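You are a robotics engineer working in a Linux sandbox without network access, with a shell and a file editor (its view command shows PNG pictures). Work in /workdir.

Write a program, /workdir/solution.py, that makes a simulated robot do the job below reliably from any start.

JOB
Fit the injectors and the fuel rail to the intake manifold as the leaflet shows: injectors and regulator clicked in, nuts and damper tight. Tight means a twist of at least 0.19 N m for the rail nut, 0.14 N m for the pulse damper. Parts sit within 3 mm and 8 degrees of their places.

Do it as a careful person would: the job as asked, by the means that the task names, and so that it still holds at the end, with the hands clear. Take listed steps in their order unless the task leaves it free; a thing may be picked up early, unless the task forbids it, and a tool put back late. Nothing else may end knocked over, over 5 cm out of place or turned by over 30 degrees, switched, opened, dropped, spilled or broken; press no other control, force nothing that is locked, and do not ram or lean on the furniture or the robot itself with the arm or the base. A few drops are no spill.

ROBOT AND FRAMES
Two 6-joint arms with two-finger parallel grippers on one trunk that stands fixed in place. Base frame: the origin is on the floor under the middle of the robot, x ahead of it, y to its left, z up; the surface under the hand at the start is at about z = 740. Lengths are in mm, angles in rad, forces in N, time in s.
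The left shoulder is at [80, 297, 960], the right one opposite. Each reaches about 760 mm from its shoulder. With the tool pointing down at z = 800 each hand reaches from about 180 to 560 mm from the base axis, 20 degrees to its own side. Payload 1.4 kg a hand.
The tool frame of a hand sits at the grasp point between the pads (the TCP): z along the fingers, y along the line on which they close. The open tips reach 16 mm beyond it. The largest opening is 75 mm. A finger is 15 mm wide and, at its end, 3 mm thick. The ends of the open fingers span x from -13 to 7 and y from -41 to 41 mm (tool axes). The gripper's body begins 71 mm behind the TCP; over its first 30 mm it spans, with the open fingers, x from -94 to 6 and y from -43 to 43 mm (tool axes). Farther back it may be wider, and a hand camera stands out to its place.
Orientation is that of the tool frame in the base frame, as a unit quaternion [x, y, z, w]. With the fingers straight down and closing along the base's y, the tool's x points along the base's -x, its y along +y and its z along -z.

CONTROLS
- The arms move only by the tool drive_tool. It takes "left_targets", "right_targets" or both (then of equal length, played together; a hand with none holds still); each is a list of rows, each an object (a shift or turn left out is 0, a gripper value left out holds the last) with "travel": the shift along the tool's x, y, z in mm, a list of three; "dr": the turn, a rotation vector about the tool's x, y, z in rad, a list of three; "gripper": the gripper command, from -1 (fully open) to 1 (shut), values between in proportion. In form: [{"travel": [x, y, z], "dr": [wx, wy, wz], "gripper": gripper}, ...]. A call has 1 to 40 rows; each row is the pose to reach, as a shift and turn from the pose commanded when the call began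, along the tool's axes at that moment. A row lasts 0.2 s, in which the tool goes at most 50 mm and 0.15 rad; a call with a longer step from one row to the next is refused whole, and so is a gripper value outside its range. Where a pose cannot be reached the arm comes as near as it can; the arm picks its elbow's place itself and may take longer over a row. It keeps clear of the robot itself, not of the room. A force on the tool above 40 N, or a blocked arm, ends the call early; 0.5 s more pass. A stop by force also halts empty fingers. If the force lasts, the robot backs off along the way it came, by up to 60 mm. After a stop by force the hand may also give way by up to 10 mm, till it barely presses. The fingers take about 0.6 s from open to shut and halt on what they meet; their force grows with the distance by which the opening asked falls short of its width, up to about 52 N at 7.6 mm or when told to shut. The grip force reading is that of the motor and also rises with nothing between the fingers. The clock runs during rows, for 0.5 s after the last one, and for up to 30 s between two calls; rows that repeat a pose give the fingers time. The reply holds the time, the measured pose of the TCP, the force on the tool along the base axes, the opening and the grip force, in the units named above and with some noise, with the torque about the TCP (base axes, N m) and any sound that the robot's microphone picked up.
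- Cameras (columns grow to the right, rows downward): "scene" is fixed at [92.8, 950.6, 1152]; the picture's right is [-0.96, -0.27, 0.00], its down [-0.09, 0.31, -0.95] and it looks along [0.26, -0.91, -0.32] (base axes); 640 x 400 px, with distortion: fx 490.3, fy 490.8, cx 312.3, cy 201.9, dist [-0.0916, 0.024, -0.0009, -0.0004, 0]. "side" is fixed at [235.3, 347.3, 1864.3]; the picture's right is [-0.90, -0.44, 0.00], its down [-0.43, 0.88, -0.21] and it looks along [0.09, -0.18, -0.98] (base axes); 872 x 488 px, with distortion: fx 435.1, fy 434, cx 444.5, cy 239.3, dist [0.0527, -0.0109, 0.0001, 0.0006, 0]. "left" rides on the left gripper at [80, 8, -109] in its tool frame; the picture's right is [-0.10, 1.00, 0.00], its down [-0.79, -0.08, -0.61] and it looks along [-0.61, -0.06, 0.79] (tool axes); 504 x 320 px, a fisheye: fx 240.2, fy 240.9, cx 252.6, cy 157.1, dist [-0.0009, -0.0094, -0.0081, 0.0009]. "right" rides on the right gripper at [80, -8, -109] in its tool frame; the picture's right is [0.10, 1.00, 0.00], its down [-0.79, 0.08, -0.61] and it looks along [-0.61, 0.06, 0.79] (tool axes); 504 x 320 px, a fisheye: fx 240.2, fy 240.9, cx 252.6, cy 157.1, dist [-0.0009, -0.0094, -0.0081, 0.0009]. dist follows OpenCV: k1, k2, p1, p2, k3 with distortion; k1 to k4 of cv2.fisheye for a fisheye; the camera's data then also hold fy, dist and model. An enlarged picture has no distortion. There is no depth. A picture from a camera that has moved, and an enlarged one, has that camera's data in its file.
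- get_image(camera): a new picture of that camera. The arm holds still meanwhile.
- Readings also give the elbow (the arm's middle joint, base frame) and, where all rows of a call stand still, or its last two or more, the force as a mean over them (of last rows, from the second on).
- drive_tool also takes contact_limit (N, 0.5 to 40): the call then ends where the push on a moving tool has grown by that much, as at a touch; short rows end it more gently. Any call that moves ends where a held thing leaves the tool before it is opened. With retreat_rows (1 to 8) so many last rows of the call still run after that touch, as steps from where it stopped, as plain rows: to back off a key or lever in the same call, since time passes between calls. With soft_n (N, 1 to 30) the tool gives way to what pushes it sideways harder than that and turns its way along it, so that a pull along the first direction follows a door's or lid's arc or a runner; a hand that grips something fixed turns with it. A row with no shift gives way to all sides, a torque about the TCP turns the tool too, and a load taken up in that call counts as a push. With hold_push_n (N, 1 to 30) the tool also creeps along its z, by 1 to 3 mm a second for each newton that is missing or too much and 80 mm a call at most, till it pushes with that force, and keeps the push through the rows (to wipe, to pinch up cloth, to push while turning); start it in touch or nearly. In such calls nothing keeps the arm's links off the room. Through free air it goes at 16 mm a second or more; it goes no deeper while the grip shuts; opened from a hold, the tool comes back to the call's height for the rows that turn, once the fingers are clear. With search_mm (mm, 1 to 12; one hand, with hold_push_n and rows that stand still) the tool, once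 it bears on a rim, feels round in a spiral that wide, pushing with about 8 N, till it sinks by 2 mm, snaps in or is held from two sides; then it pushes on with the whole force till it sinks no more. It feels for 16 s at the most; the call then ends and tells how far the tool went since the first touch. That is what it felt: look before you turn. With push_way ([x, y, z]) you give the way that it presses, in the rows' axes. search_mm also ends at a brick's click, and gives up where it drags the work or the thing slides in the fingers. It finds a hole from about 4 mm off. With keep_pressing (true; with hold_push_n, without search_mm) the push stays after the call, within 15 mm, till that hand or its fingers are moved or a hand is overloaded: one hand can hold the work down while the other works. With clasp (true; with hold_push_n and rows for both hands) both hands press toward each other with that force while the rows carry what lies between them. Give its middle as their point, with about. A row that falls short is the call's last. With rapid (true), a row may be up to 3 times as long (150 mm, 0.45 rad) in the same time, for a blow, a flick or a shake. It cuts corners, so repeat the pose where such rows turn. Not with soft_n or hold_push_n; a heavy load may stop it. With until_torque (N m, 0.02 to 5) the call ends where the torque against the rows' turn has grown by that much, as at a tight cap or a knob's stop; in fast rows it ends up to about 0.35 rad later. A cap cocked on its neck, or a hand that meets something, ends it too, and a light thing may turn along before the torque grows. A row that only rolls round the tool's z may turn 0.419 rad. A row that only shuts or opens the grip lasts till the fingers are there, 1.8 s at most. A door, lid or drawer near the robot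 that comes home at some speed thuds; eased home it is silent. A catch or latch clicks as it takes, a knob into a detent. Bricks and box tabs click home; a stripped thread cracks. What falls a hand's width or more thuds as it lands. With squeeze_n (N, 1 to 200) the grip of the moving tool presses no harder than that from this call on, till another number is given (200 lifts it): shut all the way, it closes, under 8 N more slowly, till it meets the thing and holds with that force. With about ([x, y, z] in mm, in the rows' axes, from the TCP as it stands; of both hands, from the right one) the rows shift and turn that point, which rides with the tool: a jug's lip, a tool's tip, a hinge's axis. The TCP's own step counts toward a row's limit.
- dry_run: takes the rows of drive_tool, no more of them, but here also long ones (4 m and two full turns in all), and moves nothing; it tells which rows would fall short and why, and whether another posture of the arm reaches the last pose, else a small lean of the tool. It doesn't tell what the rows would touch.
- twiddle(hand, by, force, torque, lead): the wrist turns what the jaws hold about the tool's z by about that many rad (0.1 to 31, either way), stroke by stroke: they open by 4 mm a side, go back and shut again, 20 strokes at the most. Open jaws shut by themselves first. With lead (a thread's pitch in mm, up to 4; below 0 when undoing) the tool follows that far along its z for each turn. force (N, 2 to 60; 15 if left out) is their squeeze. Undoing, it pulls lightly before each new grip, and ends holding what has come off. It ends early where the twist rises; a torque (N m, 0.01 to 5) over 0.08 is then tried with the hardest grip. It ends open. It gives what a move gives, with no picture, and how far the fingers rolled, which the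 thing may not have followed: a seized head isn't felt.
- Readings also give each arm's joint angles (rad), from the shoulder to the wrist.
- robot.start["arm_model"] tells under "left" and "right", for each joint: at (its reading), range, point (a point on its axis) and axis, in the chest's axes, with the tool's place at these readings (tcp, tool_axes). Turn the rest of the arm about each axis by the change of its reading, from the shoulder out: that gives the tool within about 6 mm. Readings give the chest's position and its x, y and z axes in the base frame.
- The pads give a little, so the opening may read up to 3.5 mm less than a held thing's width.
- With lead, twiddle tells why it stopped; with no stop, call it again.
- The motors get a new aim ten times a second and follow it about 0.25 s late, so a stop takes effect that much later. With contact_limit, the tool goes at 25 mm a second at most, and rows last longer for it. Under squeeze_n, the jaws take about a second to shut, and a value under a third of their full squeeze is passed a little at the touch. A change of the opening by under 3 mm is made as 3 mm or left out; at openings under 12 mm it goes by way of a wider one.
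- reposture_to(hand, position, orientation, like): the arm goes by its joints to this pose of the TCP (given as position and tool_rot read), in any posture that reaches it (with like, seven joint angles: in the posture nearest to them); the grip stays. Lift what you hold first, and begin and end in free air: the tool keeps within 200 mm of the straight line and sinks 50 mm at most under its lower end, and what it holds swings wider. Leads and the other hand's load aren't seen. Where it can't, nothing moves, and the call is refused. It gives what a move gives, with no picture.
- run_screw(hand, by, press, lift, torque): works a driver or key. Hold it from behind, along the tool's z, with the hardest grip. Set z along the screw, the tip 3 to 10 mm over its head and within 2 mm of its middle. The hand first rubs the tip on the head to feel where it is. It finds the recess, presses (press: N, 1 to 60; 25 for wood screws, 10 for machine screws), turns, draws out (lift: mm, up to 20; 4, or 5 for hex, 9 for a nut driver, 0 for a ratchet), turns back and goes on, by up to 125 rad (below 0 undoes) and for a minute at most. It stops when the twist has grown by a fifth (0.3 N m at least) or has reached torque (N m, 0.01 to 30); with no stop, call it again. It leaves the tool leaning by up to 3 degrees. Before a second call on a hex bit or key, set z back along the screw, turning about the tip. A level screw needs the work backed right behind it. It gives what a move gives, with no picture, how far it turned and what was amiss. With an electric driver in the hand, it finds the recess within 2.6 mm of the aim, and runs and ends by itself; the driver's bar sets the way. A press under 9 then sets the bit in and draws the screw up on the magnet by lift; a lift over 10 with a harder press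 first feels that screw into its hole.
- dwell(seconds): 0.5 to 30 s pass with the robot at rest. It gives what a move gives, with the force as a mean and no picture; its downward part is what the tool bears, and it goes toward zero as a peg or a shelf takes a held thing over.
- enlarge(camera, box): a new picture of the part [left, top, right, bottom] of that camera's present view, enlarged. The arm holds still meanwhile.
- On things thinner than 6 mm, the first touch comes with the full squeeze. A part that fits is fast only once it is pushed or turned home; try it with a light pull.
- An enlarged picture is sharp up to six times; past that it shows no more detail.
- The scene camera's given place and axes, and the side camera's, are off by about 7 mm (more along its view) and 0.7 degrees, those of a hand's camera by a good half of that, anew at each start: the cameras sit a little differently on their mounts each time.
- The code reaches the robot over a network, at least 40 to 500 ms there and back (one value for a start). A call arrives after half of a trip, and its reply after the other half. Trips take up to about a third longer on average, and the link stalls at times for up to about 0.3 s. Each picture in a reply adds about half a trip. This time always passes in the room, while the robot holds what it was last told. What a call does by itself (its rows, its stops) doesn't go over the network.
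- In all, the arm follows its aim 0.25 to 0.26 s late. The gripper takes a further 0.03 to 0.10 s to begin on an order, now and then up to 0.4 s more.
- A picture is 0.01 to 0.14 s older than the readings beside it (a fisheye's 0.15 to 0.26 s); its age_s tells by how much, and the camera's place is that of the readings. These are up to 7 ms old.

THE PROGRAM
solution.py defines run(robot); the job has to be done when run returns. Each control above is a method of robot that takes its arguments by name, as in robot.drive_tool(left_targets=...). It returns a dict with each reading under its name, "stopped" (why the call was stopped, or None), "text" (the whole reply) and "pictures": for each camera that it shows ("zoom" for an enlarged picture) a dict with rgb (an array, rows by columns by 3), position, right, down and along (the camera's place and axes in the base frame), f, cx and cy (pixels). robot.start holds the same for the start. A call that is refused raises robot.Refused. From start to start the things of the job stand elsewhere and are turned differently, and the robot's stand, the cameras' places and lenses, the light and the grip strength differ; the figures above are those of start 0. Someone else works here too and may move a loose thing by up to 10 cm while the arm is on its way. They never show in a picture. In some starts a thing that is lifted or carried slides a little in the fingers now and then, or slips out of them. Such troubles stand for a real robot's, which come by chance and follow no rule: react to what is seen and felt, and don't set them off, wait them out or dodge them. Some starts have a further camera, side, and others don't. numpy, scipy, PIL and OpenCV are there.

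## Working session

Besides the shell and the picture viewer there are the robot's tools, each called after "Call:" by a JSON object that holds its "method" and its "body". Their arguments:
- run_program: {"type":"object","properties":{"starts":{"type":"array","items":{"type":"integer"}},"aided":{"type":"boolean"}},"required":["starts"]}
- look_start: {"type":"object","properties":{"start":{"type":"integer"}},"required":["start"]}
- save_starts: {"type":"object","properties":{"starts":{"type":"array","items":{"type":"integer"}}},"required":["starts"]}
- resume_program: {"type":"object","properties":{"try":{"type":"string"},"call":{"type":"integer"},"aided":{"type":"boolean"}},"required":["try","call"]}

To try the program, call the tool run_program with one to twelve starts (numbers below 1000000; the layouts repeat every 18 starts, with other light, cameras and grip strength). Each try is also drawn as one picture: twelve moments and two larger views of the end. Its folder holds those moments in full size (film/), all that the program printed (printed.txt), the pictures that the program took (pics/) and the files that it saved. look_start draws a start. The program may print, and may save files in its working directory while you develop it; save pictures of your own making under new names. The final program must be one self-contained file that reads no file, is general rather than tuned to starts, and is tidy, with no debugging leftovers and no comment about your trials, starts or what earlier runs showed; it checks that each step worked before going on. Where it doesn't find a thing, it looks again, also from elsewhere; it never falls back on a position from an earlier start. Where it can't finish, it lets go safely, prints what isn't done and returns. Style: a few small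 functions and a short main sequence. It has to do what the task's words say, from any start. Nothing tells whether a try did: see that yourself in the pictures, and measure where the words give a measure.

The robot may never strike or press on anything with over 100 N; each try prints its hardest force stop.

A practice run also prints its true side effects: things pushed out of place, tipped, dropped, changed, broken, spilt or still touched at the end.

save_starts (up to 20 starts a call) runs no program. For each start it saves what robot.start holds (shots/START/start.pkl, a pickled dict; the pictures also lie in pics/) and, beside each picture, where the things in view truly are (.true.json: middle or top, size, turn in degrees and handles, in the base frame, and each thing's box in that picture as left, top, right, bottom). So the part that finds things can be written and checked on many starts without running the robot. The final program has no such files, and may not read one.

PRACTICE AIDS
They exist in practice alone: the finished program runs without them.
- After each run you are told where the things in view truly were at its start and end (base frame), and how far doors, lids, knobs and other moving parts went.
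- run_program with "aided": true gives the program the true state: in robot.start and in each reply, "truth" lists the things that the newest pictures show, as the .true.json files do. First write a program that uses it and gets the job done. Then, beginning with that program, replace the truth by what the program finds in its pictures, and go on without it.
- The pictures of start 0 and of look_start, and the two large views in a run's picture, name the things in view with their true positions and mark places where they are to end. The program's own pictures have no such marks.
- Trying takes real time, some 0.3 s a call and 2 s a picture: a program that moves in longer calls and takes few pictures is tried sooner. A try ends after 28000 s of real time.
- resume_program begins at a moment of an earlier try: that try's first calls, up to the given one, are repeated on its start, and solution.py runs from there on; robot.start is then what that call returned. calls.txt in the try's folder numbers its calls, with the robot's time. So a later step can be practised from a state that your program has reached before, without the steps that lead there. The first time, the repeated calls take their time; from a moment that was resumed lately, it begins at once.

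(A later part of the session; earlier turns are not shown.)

```bash
cd /workdir && cat src/c_view.py src/d_arm.py
```

```text
# ---------------------------------------------------------------- pictures

# An edge of a strongly coloured part shows that colour on one side: these weigh red, green and blue for it.
PAINTS = {"orange": [0.85, -0.3, -0.55], "green": [-0.85, 1.4, -0.55], "red": [1.0, -0.9, -0.1]}


class View:
    """A picture with its lens and the camera's pose (x right, y down, z along the view)."""

    def __init__(self, picture):
        self.rgb = np.ascontiguousarray(picture["rgb"])
        self.model = picture.get("model", "pinhole")
        self.dist = np.asarray(picture.get("dist", np.zeros(5)), float)
        self.focal = np.array([picture["f"], picture.get("fy", picture["f"])], float)
        self.centre = np.array([picture["cx"], picture["cy"]], float)
        self.size = np.array(self.rgb.shape[1::-1])
        self.given = frame(picture["position"], picture["along"], np.asarray(picture["right"], float))
        self.at = self.given
        self.smooth = cv2.GaussianBlur(np.log(self.rgb.astype(np.float32) + 12), (0, 0), 0.8)

    def pixels(self, local):
        """Where points given in the camera's frame show."""
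        k, flat, z = self.dist, local[..., :2], local[..., 2:]
        r = np.maximum(norm(flat, axis=-1, keepdims=True), 1e-9)
        if self.model == "fisheye":
            a = np.minimum(np.arctan2(r, z), 1.45)
            return flat / r * a * np.polyval([k[3], k[2], k[1], k[0], 1], a * a) * self.focal + self.centre
        flat = flat / np.maximum(z, 0.2 * r)
        r2 = np.minimum((flat ** 2).sum(-1, keepdims=True), 2.0)
        skew = 2 * flat * (flat @ k[[3, 2]])[..., None] + r2 * k[[3, 2]]
        return (flat * (1 + k[0] * r2 + k[1] * r2 ** 2) + skew) * self.focal + self.centre

    def project(self, points):
        return self.pixels(apply(inverse(self.at), points))

    def rays(self, pixels):
        flat = (np.asarray(pixels, float).reshape(-1, 1, 2) - self.centre) / self.focal
        if self.model == "fisheye":
            flat = cv2.fisheye.undistortPoints(flat, np.eye(3), self.dist)
        else:
            flat = cv2.undistortPoints(flat, np.eye(3), self.dist)
        return unit(np.c_[flat[:, 0], np.ones(len(flat))]) @ self.at[:3, :3].T

    def on_level(self, pixels, z):
        rays = self.rays(pixels)
        return self.at[:3, 3] + rays * ((z - self.at[2, 3]) / np.minimum(rays[:, 2:], -1e-3))

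    def inside(self, pixels, margin=0):
        ok = ((pixels >= margin) & (pixels <= self.size - 1 - margin)).all(-1)
        if self.model == "fisheye":
            ok &= norm(pixels - self.centre, axis=-1) < 0.485 * self.size[0] - margin
        return ok


def sample(image, pixels):
    p = pixels.astype(np.float32)
    return cv2.remap(image, p[..., 0], p[..., 1], cv2.INTER_LINEAR, borderMode=cv2.BORDER_REPLICATE)


class Outline:
    """The edges of a shape that a view shows, as points. The shape's pose is given in the camera's frame."""

    def __init__(self, view, shape, local, screens=(), step=None):
        self.view, self.shape, self.eye = view, shape, inverse(local)[:3, 3]
        parts = [solid.outline(self.eye, step or np.clip(shape.reach / 40, 0.7, 2.5)) for solid in shape]
        points, tangents = (np.vstack([part[i] for part in parts]) for i in (0, 1))
        index = np.flatnonzero(view.inside(view.pixels(apply(local, points)), 3))
        for screen, at in [(shape, local), *screens]:
            if len(index):
                back = inverse(at)
                index = index[~screen.hides(apply(back @ local, points[index]), back[:3, 3])]
        self.points, self.tangents = points[index], tangents[index]
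        self.paint = np.repeat([PAINTS.get(solid.colour, 0 * X) for solid in shape], [len(part[0]) for part in parts], 0)[index]
        self.scale = view.focal[0] / norm(self.points - self.eye, axis=1)
        self.place(local)

    def holds_for(self, local):
        return angle(inverse(local)[:3, 3] - self.shape.middle, self.eye - self.shape.middle) < 0.03

    def place(self, local):
        self.origin = self.view.pixels(apply(local, self.points))
        self.along = unit(self.view.pixels(apply(local, self.points + 0.1 * self.tangents)) - self.origin)
        self.normal = self.along[:, ::-1] * [1, -1]

    def moved(self, local):
        return ((self.view.pixels(apply(local, self.points)) - self.origin) * self.normal).sum(-1)

    def search(self, span):
        """For each point, the picture's edges within a span: their offsets and strengths, and how sharply to aim."""
        if not len(self.points):
            return np.zeros((0, 4)), np.zeros((0, 4)), np.zeros(0)
        span = np.clip(span * np.median(self.scale), 3, 60)
        steps = np.arange(-int(span) - 2, int(span) + 3)
        line = self.origin[:, None] + steps[None, :, None] * self.normal[:, None]
        profile = sum(sample(self.view.smooth, line + k * self.along[:, None]) for k in (-1.5, 0, 1.5)) / 3
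        slope = norm(profile[:, 2:] - profile[:, :-2], axis=-1) * self.view.inside(line[:, 1:-1], 1)
        before, here, after = slope[:, :-2], slope[:, 1:-1], slope[:, 2:]
        tinge = ndimage.maximum_filter1d(((profile - self.view.arm.grey) * self.paint[:, None]).sum(-1), 7)[:, 2:-2]
        painted = np.where(self.paint.any(1)[:, None], np.clip(tinge / 0.2 - 0.5, 0.05, 1), 1)
        peaks = np.where((here > before) & (here >= after), here * painted, 0)
        exact = steps[2:-2] + 0.5 * (before - after) / np.minimum(before - 2 * here + after, -1e-6)
        best = np.argsort(-peaks, axis=1)[:, :4]
        peaks = np.take_along_axis(peaks, best, 1)
        strength = peaks ** 2 / (peaks ** 2 + 0.15 ** 2) * np.sqrt(peaks / (peaks[:, :1] + 1e-6))
        return np.take_along_axis(exact, best, 1) * (peaks > 0), strength, np.full(len(peaks), max(span / 5.5, 0.75))


def fit(place, spread, spans, start=None):
    """Adjusts numbers, which are zero give or take their spread, till shapes lie on the pictures' edges.

    place(numbers) lists (view, shape, its pose in the camera's frame, what may hide it). Edges are sought
    within each of the spans in turn. Returns the numbers, their covariance and the outlines, each with
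    the sureness of its points.
    """
    spread, eye = np.asarray(spread, float), np.eye(len(spread))
    x, outlines = np.zeros(len(spread)) if start is None else start / spread, itertools.repeat(None)
    for span in spans:
        items = place(x * spread)
        outlines = [old if old and old.holds_for(item[2]) else Outline(*item) for old, item in zip(outlines, items)]
        for outline, item in zip(outlines, items):
            outline.place(item[2])
        offset, strength, sharp = (np.concatenate(column) for column in zip(*[o.search(span) for o in outlines]))
        varied = np.array([[item[2] for item in place((x + e) * spread)] for e in eye * 1e-3])
        slope = np.hstack([outline.moved(varied[:, i]) for i, outline in enumerate(outlines)]).T * 1e3
        play, move = 0.2 * np.concatenate([outline.scale for outline in outlines]), np.zeros(len(x))
        for width in np.geomspace(2.6, 1, 10)[:, None] * sharp:
            gap = offset - (slope @ move)[:, None]
            share = strength * np.exp(-0.5 * (gap / width[:, None]) ** 2)
            sure = share.sum(1) / (share.sum(1) + 0.15)
            weight = 0.5 * sure / (width ** 2 + play ** 2)
            stiffness = slope.T @ (slope * weight[:, None]) + eye
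            move += np.linalg.solve(stiffness, slope.T @ (weight * (share * gap).sum(1) / (share.sum(1) + 1e-9)) - x - move)
        x = x + move
    for outline, part in zip(outlines, np.split(sure, np.cumsum([len(outline.points) for outline in outlines]))):
        outline.sure = part
    return x * spread, np.linalg.inv(stiffness) * np.outer(spread, spread), outlines


# ---------------------------------------------------------------- arms

LINKS, BEND, TCP = np.array([264.0, 252.2, 73.7]), 0.2404, np.array([43.0, 0, 167.0])
LOW = np.array([-2.5, -1.536, 0.035, -1.536, -1.536, -2.059])
HIGH = np.array([2.5, 2.059, 3.054, 1.536, 1.536, 2.059])
# An arm's lasting errors (its shoulder's pose, its joints' zeros, its hand's pose), and those that change as it moves.
ERRORS = np.r_[[12] * 3, [0.02] * 3, [0.015] * 3, [0.06] * 3, [1.5] * 3, [0.007] * 3]
WANDER = np.r_[[1.3] * 3, [0.005] * 3]
STIFFNESS, FLEX = np.array([300e3, 370e3, 370e3, 11e3, 11e3, 11e3]), 0.22


class Trouble(Exception):
    """A step has not worked out."""


class Lost(Trouble):
    """A thing has to be laid down, if it is held, and looked for anew."""

    def __init__(self, thing, why="is not where it was"):
        super().__init__(f"the {thing.kind.name} {why}")
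        self.thing = thing


def chain(q):
    """The joints' places and the tool's pose, from the shoulder's axis, at the joint angles q."""
    yaw, slopes = turns(Z, q[..., 0]), np.cumsum(q[..., 1:4], -1) - [0, BEND, 0]
    steps = np.stack([np.sin(slopes), 0 * slopes, np.cos(slopes)], -1) * LINKS[:, None]
    points = (np.cumsum(steps, -2) + 20 * X) @ np.swapaxes(yaw, -1, -2)
    rot = yaw @ turns(Y, slopes[..., 2]) @ turns(X, q[..., 4]) @ turns(Z, q[..., 5])
    return points, pose(points[..., 2, :] + rot @ TCP, rot)


def joint_angles(tool):
    """The angles that bring the tool there; the arm is straight where that is too far."""
    wrist = tool[..., :3, 3] - tool[..., :3, :3] @ TCP
    yaw = np.arctan2(wrist[..., 1], wrist[..., 0])
    rot = turns(Z, -yaw) @ tool[..., :3, :3]
    slope = wrap(np.arctan2(rot[..., 0, 2], rot[..., 2, 2]) - 2.3) + 2.3
    out = np.hypot(wrist[..., 0], wrist[..., 1]) - 20 - LINKS[2] * np.sin(slope)
    up = wrist[..., 2] - LINKS[2] * np.cos(slope)
    elbow = np.arccos(np.clip((out ** 2 + up ** 2 - LINKS[0] ** 2 - LINKS[1] ** 2) / (2 * LINKS[0] * LINKS[1]), -1, 1))
    shoulder = np.arctan2(out, up) - np.arctan2(LINKS[1] * np.sin(elbow), LINKS[0] + LINKS[1] * np.cos(elbow))
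    return np.stack([yaw, shoulder, elbow + BEND, slope - shoulder - elbow - BEND,
                     np.arcsin(np.clip(-rot[..., 1, 2], -1, 1)), np.arctan2(rot[..., 1, 0], rot[..., 1, 1])], -1)


class Arm:
    """An arm with its camera. It learns how its true pose differs from the readings."""

    def __init__(self, robot, side, things):
        self.robot, self.side, self.things, self.sign = robot, side, things, 1 if side == "left" else -1
        self.shoulder = pose([60, 300 * self.sign, 960])
        self.unlearn()
        self.other, self.load, self.grey, self.mishaps = None, None, np.zeros(3), []
        self.shut, self.sounds = False, []
        self.note(robot.start)
        self.whole = View(robot.start["pictures"][side])
        self.mount = self.given_mount = inverse(self.read) @ self.whole.given

    def unlearn(self):
        self.error, self.doubt, self.wander = np.zeros(len(ERRORS)), np.diag(ERRORS ** 2), np.zeros(6)

    def note(self, reply):
        self.reply, self.gap = reply, reply[self.side + "_finger_gap"]
        self.force, self.moment = (np.array(reply[self.side + key]) for key in ("_force", "_moment"))
        self.set_read(pose(reply[self.side + "_position"], Rotation.from_quat(reply[self.side + "_tool_rot"]).as_matrix()))
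        self.sounds += [(sound, self.at[:3, 3]) for line in re.findall("heard:.*", reply["text"])
                        for sound in re.findall("snap|pop", line)]
        return reply

    def set_read(self, read):
        self.read, self.q = read, joint_angles(inverse(self.shoulder) @ read)
        self.at = self.tool(self.q)

    def base(self):
        return nudged(self.shoulder, self.error[:6])

    def tool(self, q, error=None):
        """The tool's true pose where the joints read q."""
        e = self.error if error is None else error
        return nudged(nudged(self.shoulder, e[:6]) @ chain(q + e[6:12])[1], e[12:] + self.wander)

    def angles(self, tools):
        """What the joints read where the tool truly has these poses."""
        hand = nudged(np.eye(4), self.error[12:] + self.wander)
        return joint_angles(inverse(self.base()) @ tools @ inverse(hand)) - self.error[6:12]

    def leeway(self, q):
        """How far the joints are from their stops, and the arm from being straight, where its errors grow."""
        straight = (q[..., 2] - BEND - 0.15 - 5 * max(0, abs(self.error[9]) - 0.045)) / 2
        return np.minimum(np.minimum(np.minimum(q - LOW, HIGH - q).min(-1), straight), 1.3 - np.abs(q[..., 4]))

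    def shyness(self, tools):
        """A cost for poses near those where the arm has had a mishap."""
        return sum(8 * np.exp(-(((tools - mishap) / [0.4, 0.4, 0.4, 50]) ** 2).sum((-1, -2))) for mishap in self.mishaps)

    def slope(self):
        """How the camera's pose changes with each error."""
        here = self.at @ self.mount
        return np.array([difference(here, self.tool(self.q, self.error + e) @ self.mount) / e.sum()
                         for e in np.diag(ERRORS * 1e-3)]).T

    def root(self):
        """The camera's pose is off by this matrix times standard numbers."""
        slope = self.slope()
        return 1.5 * np.linalg.cholesky(slope @ self.doubt @ slope.T + np.diag(WANDER ** 2))

    def learn(self, camera, doubt):
        """Takes in a measured pose of the camera. What the lasting errors leave open, or is a surprise, holds only nearby."""
        before, noise, self.wander = self.error, doubt + np.diag(WANDER ** 2), np.zeros(6)
        for _ in range(3):
            self.at = self.tool(self.q)
            slope = self.slope()
            miss, expected = difference(self.at @ self.mount, camera) + slope @ (self.error - before), slope @ self.doubt @ slope.T
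            surprise = max(1, miss @ np.linalg.solve(expected + noise, miss) / 20)
            gain = self.doubt @ slope.T @ np.linalg.inv(expected + noise * surprise ** 2)
            self.error = before + gain @ miss
        self.doubt = self.doubt - gain @ slope @ self.doubt + np.diag((0.005 * ERRORS) ** 2)
        for _ in range(2):
            self.wander = self.wander + difference(self.tool(self.q), camera @ inverse(self.mount))
        self.at = self.tool(self.q)

    def forget(self, q):
        """Lets the error that holds only nearby fade for a move to the angles q."""
        self.wander = self.wander * np.exp(-(norm(q - self.q) / 0.7) ** 2)
        self.at = self.tool(self.q)

    def drive(self, path, **options):
        """Plays the joint angles of a path as rows; tells whether the call was stopped."""
        steps = difference(self.read, self.shoulder @ chain(np.asarray(path))[1])
        rows = [dict(travel=step[:3].tolist(), dr=step[3:].tolist()) for step in steps]
        try:
            return self.note(self.robot.drive_tool(**{self.side + "_targets": rows}, **options))["stopped"]
        except self.robot.Refused as refusal:
            raise Trouble(f"a move of the {self.side} arm was refused: {refusal}") from None

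    def follow(self, path, pace=1.0):
        """Goes through a dense path of joint angles in free air."""
        reads = self.shoulder @ chain(path)[1]
        steps = difference(reads[:-1], reads[1:])
        rows = np.r_[0, np.cumsum(np.maximum(norm(steps[:, :3], axis=1) / 38, norm(steps[:, 3:], axis=1) / 0.115))] / pace
        marks = np.linspace(0, max(rows[-1] - 0.2, 0), int(rows[-1]) + 2)[1:]
        marks = np.r_[marks, rows[-1]] if rows[-1] > 0.4 else rows[-1:]
        path = np.transpose([np.interp(marks, rows, column) for column in path.T])
        for chunk in np.array_split(path, len(path) // 20 + 1):
            before = norm(self.force)
            if self.drive(chunk) or norm(self.force) > max(before, 24):
                raise Trouble(f"the {self.side} arm was stopped on its way")
            if "out of reach" in self.reply["text"] and norm(self.at[:3, 3] - self.tool(chunk[-1])[:3, 3]) > 15:
                raise Trouble(f"the {self.side} arm falls short")

    def line(self, target):
        step = difference(self.at, target)
        return self.angles(np.array([nudged(self.at, step * s) for s in np.linspace(0, 1, 12)]))

    def slide(self, target, pace=1.0, within=None):
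        """Goes straight to a pose, then corrects till it is within so many mm, or gives way if it touches something."""
        self.follow(self.line(target), pace)
        if within:
            self.settle(target, within)

    def settle(self, target, within):
        for _ in range(4):
            miss = difference(self.at, target)
            if norm(self.force) > 12:
                return self.follow(self.line(shifted(self.at, unit(self.force) * 2)))
            if norm(miss[:3]) < within and norm(miss[3:]) < within / 60:
                return
            self.follow(self.line(target))

    def push(self, force, seconds=1.0):
        """Creeps straight down, or up for a force under zero, by about a mm a second for each newton that is missing."""
        rows, way = [{}] * int(np.clip(seconds * 5, 2, 40)), -np.sign(force) * self.at[2, :3]
        self.note(self.robot.drive_tool(**{self.side + "_targets": rows}, hold_push_n=abs(force), push_way=way.tolist()))

    def press(self, point, force):
        """Presses straight down at a point for a moment.

        Each soft joint is aimed as far beyond its place as it gives way under that force.
        """
        local = apply(inverse(self.at), point)
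        levers = np.array([apply(self.tool(self.q + e), local)[2] - point[2] for e in np.eye(6) * 1e-4]) * 1e4
        beyond = self.angles(shifted(self.at, -Z * FLEX * force)) - self.q - force * levers / STIFFNESS
        self.drive(self.q + np.outer(np.interp(range(1, 18), [0, 8, 12, 17], [0, 1, 1, 0]), beyond))

    def clicked(self):
        """Whether the last that was heard is the snap of a part going in."""
        return bool(self.sounds) and self.sounds[-1][0] == "snap"

    def jaws(self, gap, squeeze=200):
        rows, self.shut = [dict(gripper=float(np.clip(1 - gap / 37.5, -1, 1)))], not gap
        self.note(self.robot.drive_tool(**{self.side + "_targets": rows}, squeeze_n=squeeze))

    def rest(self, seconds=0.5):
        self.note(self.robot.dwell(seconds=seconds))

    def picture(self, point=None, size=None):
        """The camera's whole picture, or the enlarged part that is size mm wide at a point."""
        if point is None:
            view = self.whole = View(self.robot.get_image(camera=self.side)["pictures"][self.side])
        else:
            local = apply(inverse(self.at @ self.mount), point)
            half = np.clip(self.whole.focal[0] * size / 2 / norm(local), 42, 150)
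            middle = np.clip(self.whole.pixels(local), half, self.whole.size - half)
            box = np.r_[middle - half, middle + half].round().astype(int).tolist()
            view = View(self.robot.enlarge(camera=self.side, box=box)["pictures"]["zoom"])
        self.set_read(view.given @ inverse(self.given_mount))
        view.at, view.arm = self.at @ self.mount, self
        view.hand = [(fingers(round(self.gap)), inverse(self.mount))]
        return view
```

```bash
cd /workdir && cat src/e_routes.py src/f_sight.py
```

```text
# ---------------------------------------------------------------- keeping clear of things

def margin(points):
    """The room that the hand needs at points in its frame: the more, the farther from the fingertips."""
    return np.clip(0.06 * norm(points - PINCH, axis=-1) - 1, 0, 9)


@functools.lru_cache(maxsize=None)
def hand_skin():
    """Points on the shut hand, the room that each needs, and how each moves with the gap."""
    jaws = np.vstack([Shape(*fingers(0)[:2]).skin(6), Shape(*fingers(0)[2:6]).skin(15)])
    points = np.vstack([jaws, Shape(fingers(0)[6], *HAND_BODY).skin(22)])
    return points, margin(points), np.sign(points) * Y / 2 * (np.arange(len(points)) < len(jaws))[:, None]


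def hand_points(gap):
    points, needs, travel = hand_skin()
    return points + travel * gap, needs


def arm_solids(arm, q, gap):
    """The arm as a list of shapes with their poses; its links include the room that the robot keeps round them."""
    joints = np.vstack([[0, 0, -90], chain(q + arm.error[6:12])[0]])
    links = Shape(*[Tube(-45, norm(b - a) + 45, 70, at=frame(a, b - a, Y + 0.1)) for a, b in zip(joints, joints[1:])])
    return [(links, arm.base()), (HAND_BODY, arm.tool(q)), (fingers(round(gap)), arm.tool(q))]


def obstacles(arm, but=None, other=True):
    """What the arm must keep clear of, as shapes with their poses."""
    out = [(thing.shape, thing.at) for thing in arm.things if thing is not but and thing.arm is not arm]
    out += [(STAND, arm.base() @ inverse(arm.shoulder))] + [(shape, arm.things[0].at) for shape in ROOM]
    return out + (arm_solids(arm.other, arm.other.q, arm.other.gap) if other else [])


def clearance(points, needs, solids, limit=25.0, floor=TABLE):
    """For each set of points, the least room to spare; up to a limit."""
    room = np.minimum((points[..., 2] - floor - needs).min(-1), limit)
    needs = np.broadcast_to(needs, points.shape[1])
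    middle = points.mean(1)
    reach = (norm(points - middle[:, None], axis=-1) + needs).max(1)
    for shape, at in solids:
        back = inverse(at)
        outside = norm(np.maximum(np.abs(apply(back, middle) - shape.middle) - shape.high + shape.middle, 0), axis=1)
        near = np.flatnonzero((outside < reach + limit) & (room > -3))
        if len(near):
            local = apply(back, points[near].reshape(-1, 3))
            spare = np.maximum(shape.low - local, local - shape.high).max(1) - np.tile(needs, len(near))
            close = spare < np.repeat(room[near], len(needs))
            spare[close] = shape.distance(local[close], limit + needs.max()) - np.tile(needs, len(near))[close]
            room[near] = np.minimum(room[near], spare.reshape(len(near), -1).min(1))
    return room


def own_room(joints, tools):
    """How much room the camera and the fingertips leave to the arm's own shoulder and upper arm."""
    shares = np.linspace(0, 1, 8)[:, None]
    limb = np.concatenate(np.broadcast_arrays(joints[:, :1] * shares, -90 * Z * shares), 1)
    return norm(apply(tools, [[88, 0, -120], PINCH])[:, :, None] - limb[:, None], axis=-1).min((1, 2)) - 80


def room_for(arm, q, gap, solids, load=None):
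    """The clearance of the arm, and of what it holds, at each of many joint angles."""
    if len(q) > 400:
        return np.concatenate([room_for(arm, part, gap, solids, load) for part in np.array_split(q, len(q) // 200)])
    joints, tools = chain(q + arm.error[6:12])
    own, tools = own_room(joints, tools), arm.base() @ tools @ nudged(np.eye(4), arm.error[12:] + arm.wander)
    hand, needs = hand_points(gap)
    if load:
        hand, needs = np.vstack([hand, apply(load.hold, load.kind.skin)]), np.r_[needs, np.zeros(len(load.kind.skin))]
    links = np.concatenate([joints[:, :1] + np.linspace(0, 1, 7)[:, None] * (joints[:, 1:2] - joints[:, :1]),
                            joints[:, 2:]], 1)
    tips = apply(inverse(tools), np.vstack([apply(at, shape.tips) for shape, at in solids] + [0 * Z]))
    spare = Shape(*fingers(round(gap)), *HAND_BODY).distance(tips.reshape(-1, 3), 38).reshape(len(q), -1) - TIP - margin(tips)
    return np.min([own, spare.min(1), clearance(apply(tools, hand), needs, solids),
                   clearance(apply(arm.base(), links), 42.0, solids)], 0)


def reachable(q):
    return np.clip(q, LOW + 0.08 + np.eye(6)[2] * 0.36, HIGH - 0.08)


def home(arm):
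    return pose([270, 390 * arm.sign, 1010], turn(Z * 0.4 * arm.sign) @ DOWN @ turn(-Y * 0.1))


def detours(arm, target):
    """Lists of joint angles to pass on the way to a pose, the shortest first."""
    def raised(tool, lift):
        return reachable(arm.angles(shifted(tool, Z * lift)))

    yield []
    for lift in (25, 60, 110, 180):
        level = max(arm.at[2, 3], target[2, 3]) + lift
        ends = [raised(tool, level - tool[2, 3]) for tool in (arm.at, target)]
        yield from (ends[:1], ends[1:], ends, [raised(arm.at, lift), raised(target, lift)])
    yield [raised(arm.at, 60), arm.angles(home(arm)), raised(target, 60)]
    chance = np.random.default_rng(0)
    for _ in range(60):
        backs = [raised(tool @ pose(-Z * chance.uniform(0, 60)), chance.uniform(0, 120)) for tool in (arm.at, target)]
        yield [backs[0], reachable((backs[0] + backs[1]) / 2 + chance.normal(0, 0.35, 6)), backs[1]]


def route(arm, target):
    """A dense path of joint angles to a pose that keeps clear of everything, if there is one."""
    solids, best = obstacles(arm), (-8, None)
    for stops in detours(arm, target):
        stops = [arm.q, *stops, arm.angles(target)]
        path = np.vstack([arm.q] + [np.linspace(a, b, int(norm(b - a) / 0.04) + 3)[1:] for a, b in zip(stops, stops[1:])])
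        room = room_for(arm, path, arm.gap, solids, arm.load)
        gone = np.r_[0, np.cumsum(norm(np.diff(chain(path)[1][:, :3, 3], axis=0), axis=1))]
        wanted = np.minimum(np.minimum(room[0] + 0.15 * gone, room[-1] + 0.15 * (gone[-1] - gone)) - 2, 18)
        best = max(best, ((room - wanted).min(), path), key=lambda pair: pair[0])
        if best[0] >= 0:
            break
    return best[1]


def move(arm, target):
    arm.forget(arm.angles(target))
    path = route(arm, target)
    if path is None:
        raise Trouble(f"the {arm.side} arm finds no free way")
    arm.mishaps.append(target)
    arm.follow(path)
    if norm(arm.force) > 14:
        raise Trouble(f"the {arm.side} arm has met something")
    arm.mishaps.pop()


def park(arm):
    if norm(arm.at[:3, 3] - home(arm)[:3, 3]) > 30:
        move(arm, home(arm))


def unseen(arm, points, eye, but=None):
    """Which of the points are hidden from the eye."""
    return np.any([shape.hides(apply(inverse(at), points), apply(inverse(at), eye))
                   for shape, at in obstacles(arm, but)], axis=0)


def vantages(arm, point, distance, slope, tried, but):
    """Poses from which the arm's camera sees the point well, and from another side than those tried."""
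    yaw, fall, away = grid(np.arange(-2.2, 2.3, 0.2), np.arange(0.35, 1.6, 0.12), distance * np.array([1, 1.3, 1.7, 2.2])).T
    rays = np.c_[np.cos(fall) * np.cos(yaw), np.cos(fall) * np.sin(yaw), -np.sin(fall)]
    rots = turns(Z, yaw) @ DOWN @ turns(Y, fall - 1.26)
    eyes = point - rays * away[:, None]
    tools = pose(eyes - rots @ arm.mount[:3, 3], rots)
    q = arm.angles(tools)
    cost = np.abs(fall - slope) + 2 * np.log(away / distance) + 0.2 * np.abs(q[:, 4:]).sum(1) + 0.1 * norm(q - arm.q, axis=1)
    cost += arm.shyness(tools) + sum(2 * (rays @ unit(point - eye)) ** 4 for eye in tried)
    order = np.array([i for i in np.argsort(cost) if arm.leeway(q[i]) > 0.08][:300], int)
    if len(order):
        order = order[room_for(arm, q[order], arm.gap, obstacles(arm), arm.load) > 20][:60]
    hidden = [unseen(arm, point + grid([-8, 0, 8], [-8, 0, 8], [-4, 6]), eyes[i], but).mean() for i in order]
    return tools[order[np.argsort(cost[order] + 5 * np.array(hidden))]]


def go_and_see(arm, point, distance, slope, tried=(), but=None):
    """Takes the arm's camera to where it sees the point; tells whether it could."""
    for target in vantages(arm, point, distance, slope, tried, but)[:15:3]:
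        if route(arm, target) is not None:
            move(arm, target)
            return True
    return False


# ---------------------------------------------------------------- finding things

@functools.lru_cache(maxsize=3)
def edge_maps(view, blur):
    """For each of eight directions, how much more of an edge across it each pixel is than its surroundings."""
    dx, dy = (cv2.Sobel(view.smooth, cv2.CV_32F, *order) / 4 for order in ((1, 0), (0, 1)))
    xx, xy, yy = ((a * b).sum(-1) for a, b in ((dx, dx), (dx, dy), (dy, dy)))
    maps = []
    for a in np.arange(8) * np.pi / 8:
        share = (xx * np.cos(a) ** 2 + xy * np.sin(2 * a) + yy * np.sin(a) ** 2) / (xx + yy + 1e-9)
        edge = (share ** 3 * (xx + yy) / (xx + yy + 0.04)).astype(np.float32)
        maps.append(cv2.GaussianBlur(edge, (0, 0), blur) - cv2.blur(edge, (41, 41)))
    return np.array(maps)


def screens_for(view, but):
    """What may hide a thing in a view, with poses in the camera's frame."""
    back = inverse(view.at)
    others = [(thing.shape, back @ thing.at) for thing in view.arm.things if thing is not but]
    other_hand = view.arm.other
    return view.hand + others + [(shape, back @ other_hand.at) for shape in (fingers(round(other_hand.gap)), HAND_BODY)]


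def edge_scores(view, maps, outline, pixels):
    """How well an outline lies on edges, for many places in the picture of its points."""
    bins = np.round(np.arctan2(outline.normal[:, 1], outline.normal[:, 0]) * 8 / np.pi).astype(int) % 8
    whole = np.clip(pixels.round().astype(int), 0, view.size - 1)
    return (maps[bins, whole[..., 1], whole[..., 0]] * view.inside(pixels)).sum(-1) / (len(bins) + 5)


def sureness(outlines):
    sure = np.concatenate([outline.sure for outline in outlines])
    return sure.sum() / (len(sure) + 8)


def first_sight(view, manifold, reach):
    """The sureness, pose and doubt of a camera, when both it and the manifold's place are hardly known."""
    def fitted(camera, start=None):
        swings = [difference(camera, turned(camera, axis * 1e-3, manifold.middle)) * 70 for axis in np.eye(3)]
        root = np.transpose([*np.eye(6)[:3] * 12, *swings])
        numbers, doubt, outlines = fit(
            lambda x: [(view, manifold.shape, inverse(nudged(camera, root @ x)) @ manifold.at, view.hand)],
            np.ones(6), [22, 16, 10, 5, 3], start)
        return sureness(outlines), nudged(camera, root @ numbers), root @ doubt @ root.T

    maps, guesses = edge_maps(view, 2.2), []
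    shifts = grid(np.arange(-reach, reach, 4.5), np.arange(-1.4 * reach, 1.4 * reach, 4.5), [0])
    for yaw in np.arange(-0.24, 0.25, 0.04):
        at = manifold.at @ upright([0, 0, 0], yaw)
        outline = Outline(view, manifold.shape, inverse(view.at) @ at, step=14)
        scores = edge_scores(view, maps, outline, view.project(apply(at, outline.points) + shifts[:, None]))
        guesses += [(scores[i], shifted(at, shifts[i])) for i in np.argsort(-scores)[:60]]
    best = max((fitted(manifold.at @ inverse(at) @ view.at) for _, at in apart(guesses, 25)[:8]), key=lambda one: one[0])
    for start in np.r_[np.eye(6)[2:], -np.eye(6)[2:]] * 1.3:
        best = max(best, fitted(best[1], start), key=lambda one: one[0])
    return best


def apart(guesses, gap):
    """The best guesses (score, pose), without those that lie near a better one."""
    kept = []
    for score, at in sorted(guesses, key=lambda guess: -guess[0]):
        if all(norm(at[:3, 3] - other[:3, 3]) + 40 * norm(at[:3, :3] - other[:3, :3]) > gap for _, other in kept):
            kept.append((score, at))
    return kept


def play_of(thing, spread=None):
    """The axes, in a thing's frame, along and about which its pose is in doubt, and by how much."""
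    if not thing.arm:
        return pose(thing.shape.middle), spread or [0.8, 0.8, 0.5, 0.002, 0.025, 0.004]
    tool, spine = inverse(thing.hold), thing.kind.spine[:3, 2]
    axes = frame(apply(tool, PINCH), spine, np.cross(tool[:3, 1], spine))
    return axes, [3, 1, 5, 0.01, 0.05, 0.004] if thing.kind is RAIL else [2, 1, 2, 0.02, 0.06, 0.04]


def measure(views, thing=None, spread=None, good=0.52):
    """Fits the cameras, and a thing, to the manifold and to what is fitted to it, all at once. Tells how well.

    It starts anew from elsewhere, some times, till the fit is good.
    """
    arms, things = list(dict.fromkeys(view.arm for view in views)), views[0].arm.things
    free = [other for other in things if other is thing or other.fitted and other.kind is RAIL]
    shown = [things[0], *free] + [other for other in things if other.fitted and other.kind is INJECTOR and other not in free]
    roots, plays = [arm.root() for arm in arms], [play_of(other, spread if other is thing else None) for other in free]
    screens = {(view, other): screens_for(view, other) for view in views for other in shown}

    def poses(x):
        steps = iter(x.reshape(-1, 6))
        at = {arm: nudged(arm.at @ arm.mount, root @ next(steps)) for arm, root in zip(arms, roots)}
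        for other, (axes, _) in zip(free, plays):
            base = other.seat if other.fitted else other.rest
            base = at[other.arm] @ inverse(other.arm.mount) @ other.hold if other.arm else base
            at[other] = base @ nudged(axes, next(steps)) @ inverse(axes)
        return at

    def placed(x):
        at = poses(x)
        backs = {arm: inverse(at[arm]) for arm in arms}
        return [(view, other.shape, backs[view.arm] @ at.get(other, other.rest), screens[view, other])
                for view in views for other in shown]

    def attempt(spans, start=None):
        numbers, doubt, outlines = fit(placed, spread, spans, start)
        groups = [[o for o in outlines if o.view.arm is arm and o.shape is not (thing and thing.shape)] for arm in arms]
        groups += [outlines[shown.index(thing)::len(shown)]] if thing else []
        return [sureness(group) for group in groups], numbers, doubt

    spread, wide = np.concatenate([np.ones(6 * len(arms))] + [play for _, play in plays]), [9, 5, 2.5, 1.2]
    things_still = np.where(np.arange(len(spread)) < 6 * len(arms), 1, 0.02)
    found = [attempt([1.5, 1.2], fit(placed, spread * things_still, wide[:3])[0]), attempt(wide)]
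    for count, start in enumerate([*np.random.default_rng(0).normal(0, spread, (8, len(spread))), None]):
        sure, numbers, doubt = max(found, key=lambda one: min(one[0]) + one[0][-1])
        if start is None or min(sure) > 0.52 and sure[-1] > good:
            break
        found.append(attempt(wide[1:], numbers + start * (things_still < 1)) if count % 2 else attempt(wide, start))
    if min(sure) > 0.38:
        at = poses(numbers)
        for i, (arm, root) in enumerate(zip(arms, roots)):
            arm.learn(at[arm], root @ doubt[6 * i:6 * i + 6, 6 * i:6 * i + 6] @ root.T * (1 if sure[i] > 0.5 else 100))
        for other in free:
            other.rest, other.hold = at[other], inverse(other.arm.at) @ at[other] if other.arm else None
        for view in views:
            view.at = at[view.arm]
    return min(sure)


def twist_of(views, thing):
    """By how much a thing is turned about its axis from its known pose, going by the part that sticks out of it."""
    stub, yaws, scores = Shape(thing.shape[-1]), np.arange(-30, 31) * 0.02, 0
    for view in (view for view in views if view.model != "fisheye"):
        local, maps = inverse(view.at) @ thing.at, edge_maps(view, 1.5)
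        screens = screens_for(view, thing) + [(Shape(*thing.shape[:-1]), local)]
        outlines = [Outline(view, stub, local @ upright(0 * Z, yaw), screens, 1.5) for yaw in yaws]
        scores = scores + np.array([edge_scores(view, maps, outline, outline.origin) for outline in outlines])
    return yaws[np.argmax(scores)] if np.ndim(scores) else 0.0


def pictures(arm, points, size):
    """A whole picture, and enlarged ones of those points that the camera can see."""
    arm.rest()
    whole = arm.picture()
    return [whole] + [arm.picture(point, size) for point in np.array(points)[in_sight(whole, points)]]


def fit_mount(arm):
    """Learns from the fingers' outlines how the camera sits on the hand."""
    views = []
    for gap in (22, 75):
        arm.jaws(gap)
        arm.rest()
        views.append((arm.picture(apply(arm.at, [-8, 0, 0]), 125), fingers(round(arm.gap, 1))))
    mount = arm.mount
    numbers, _, outlines = fit(lambda x: [(view, shape, inverse(nudged(mount, x)), [], 1.0) for view, shape in views],
                               [3] * 3 + [0.005] * 3, [8, 4, 1.8, 1])
    if sureness(outlines) > 0.4:
        arm.mount = nudged(mount, numbers)
```

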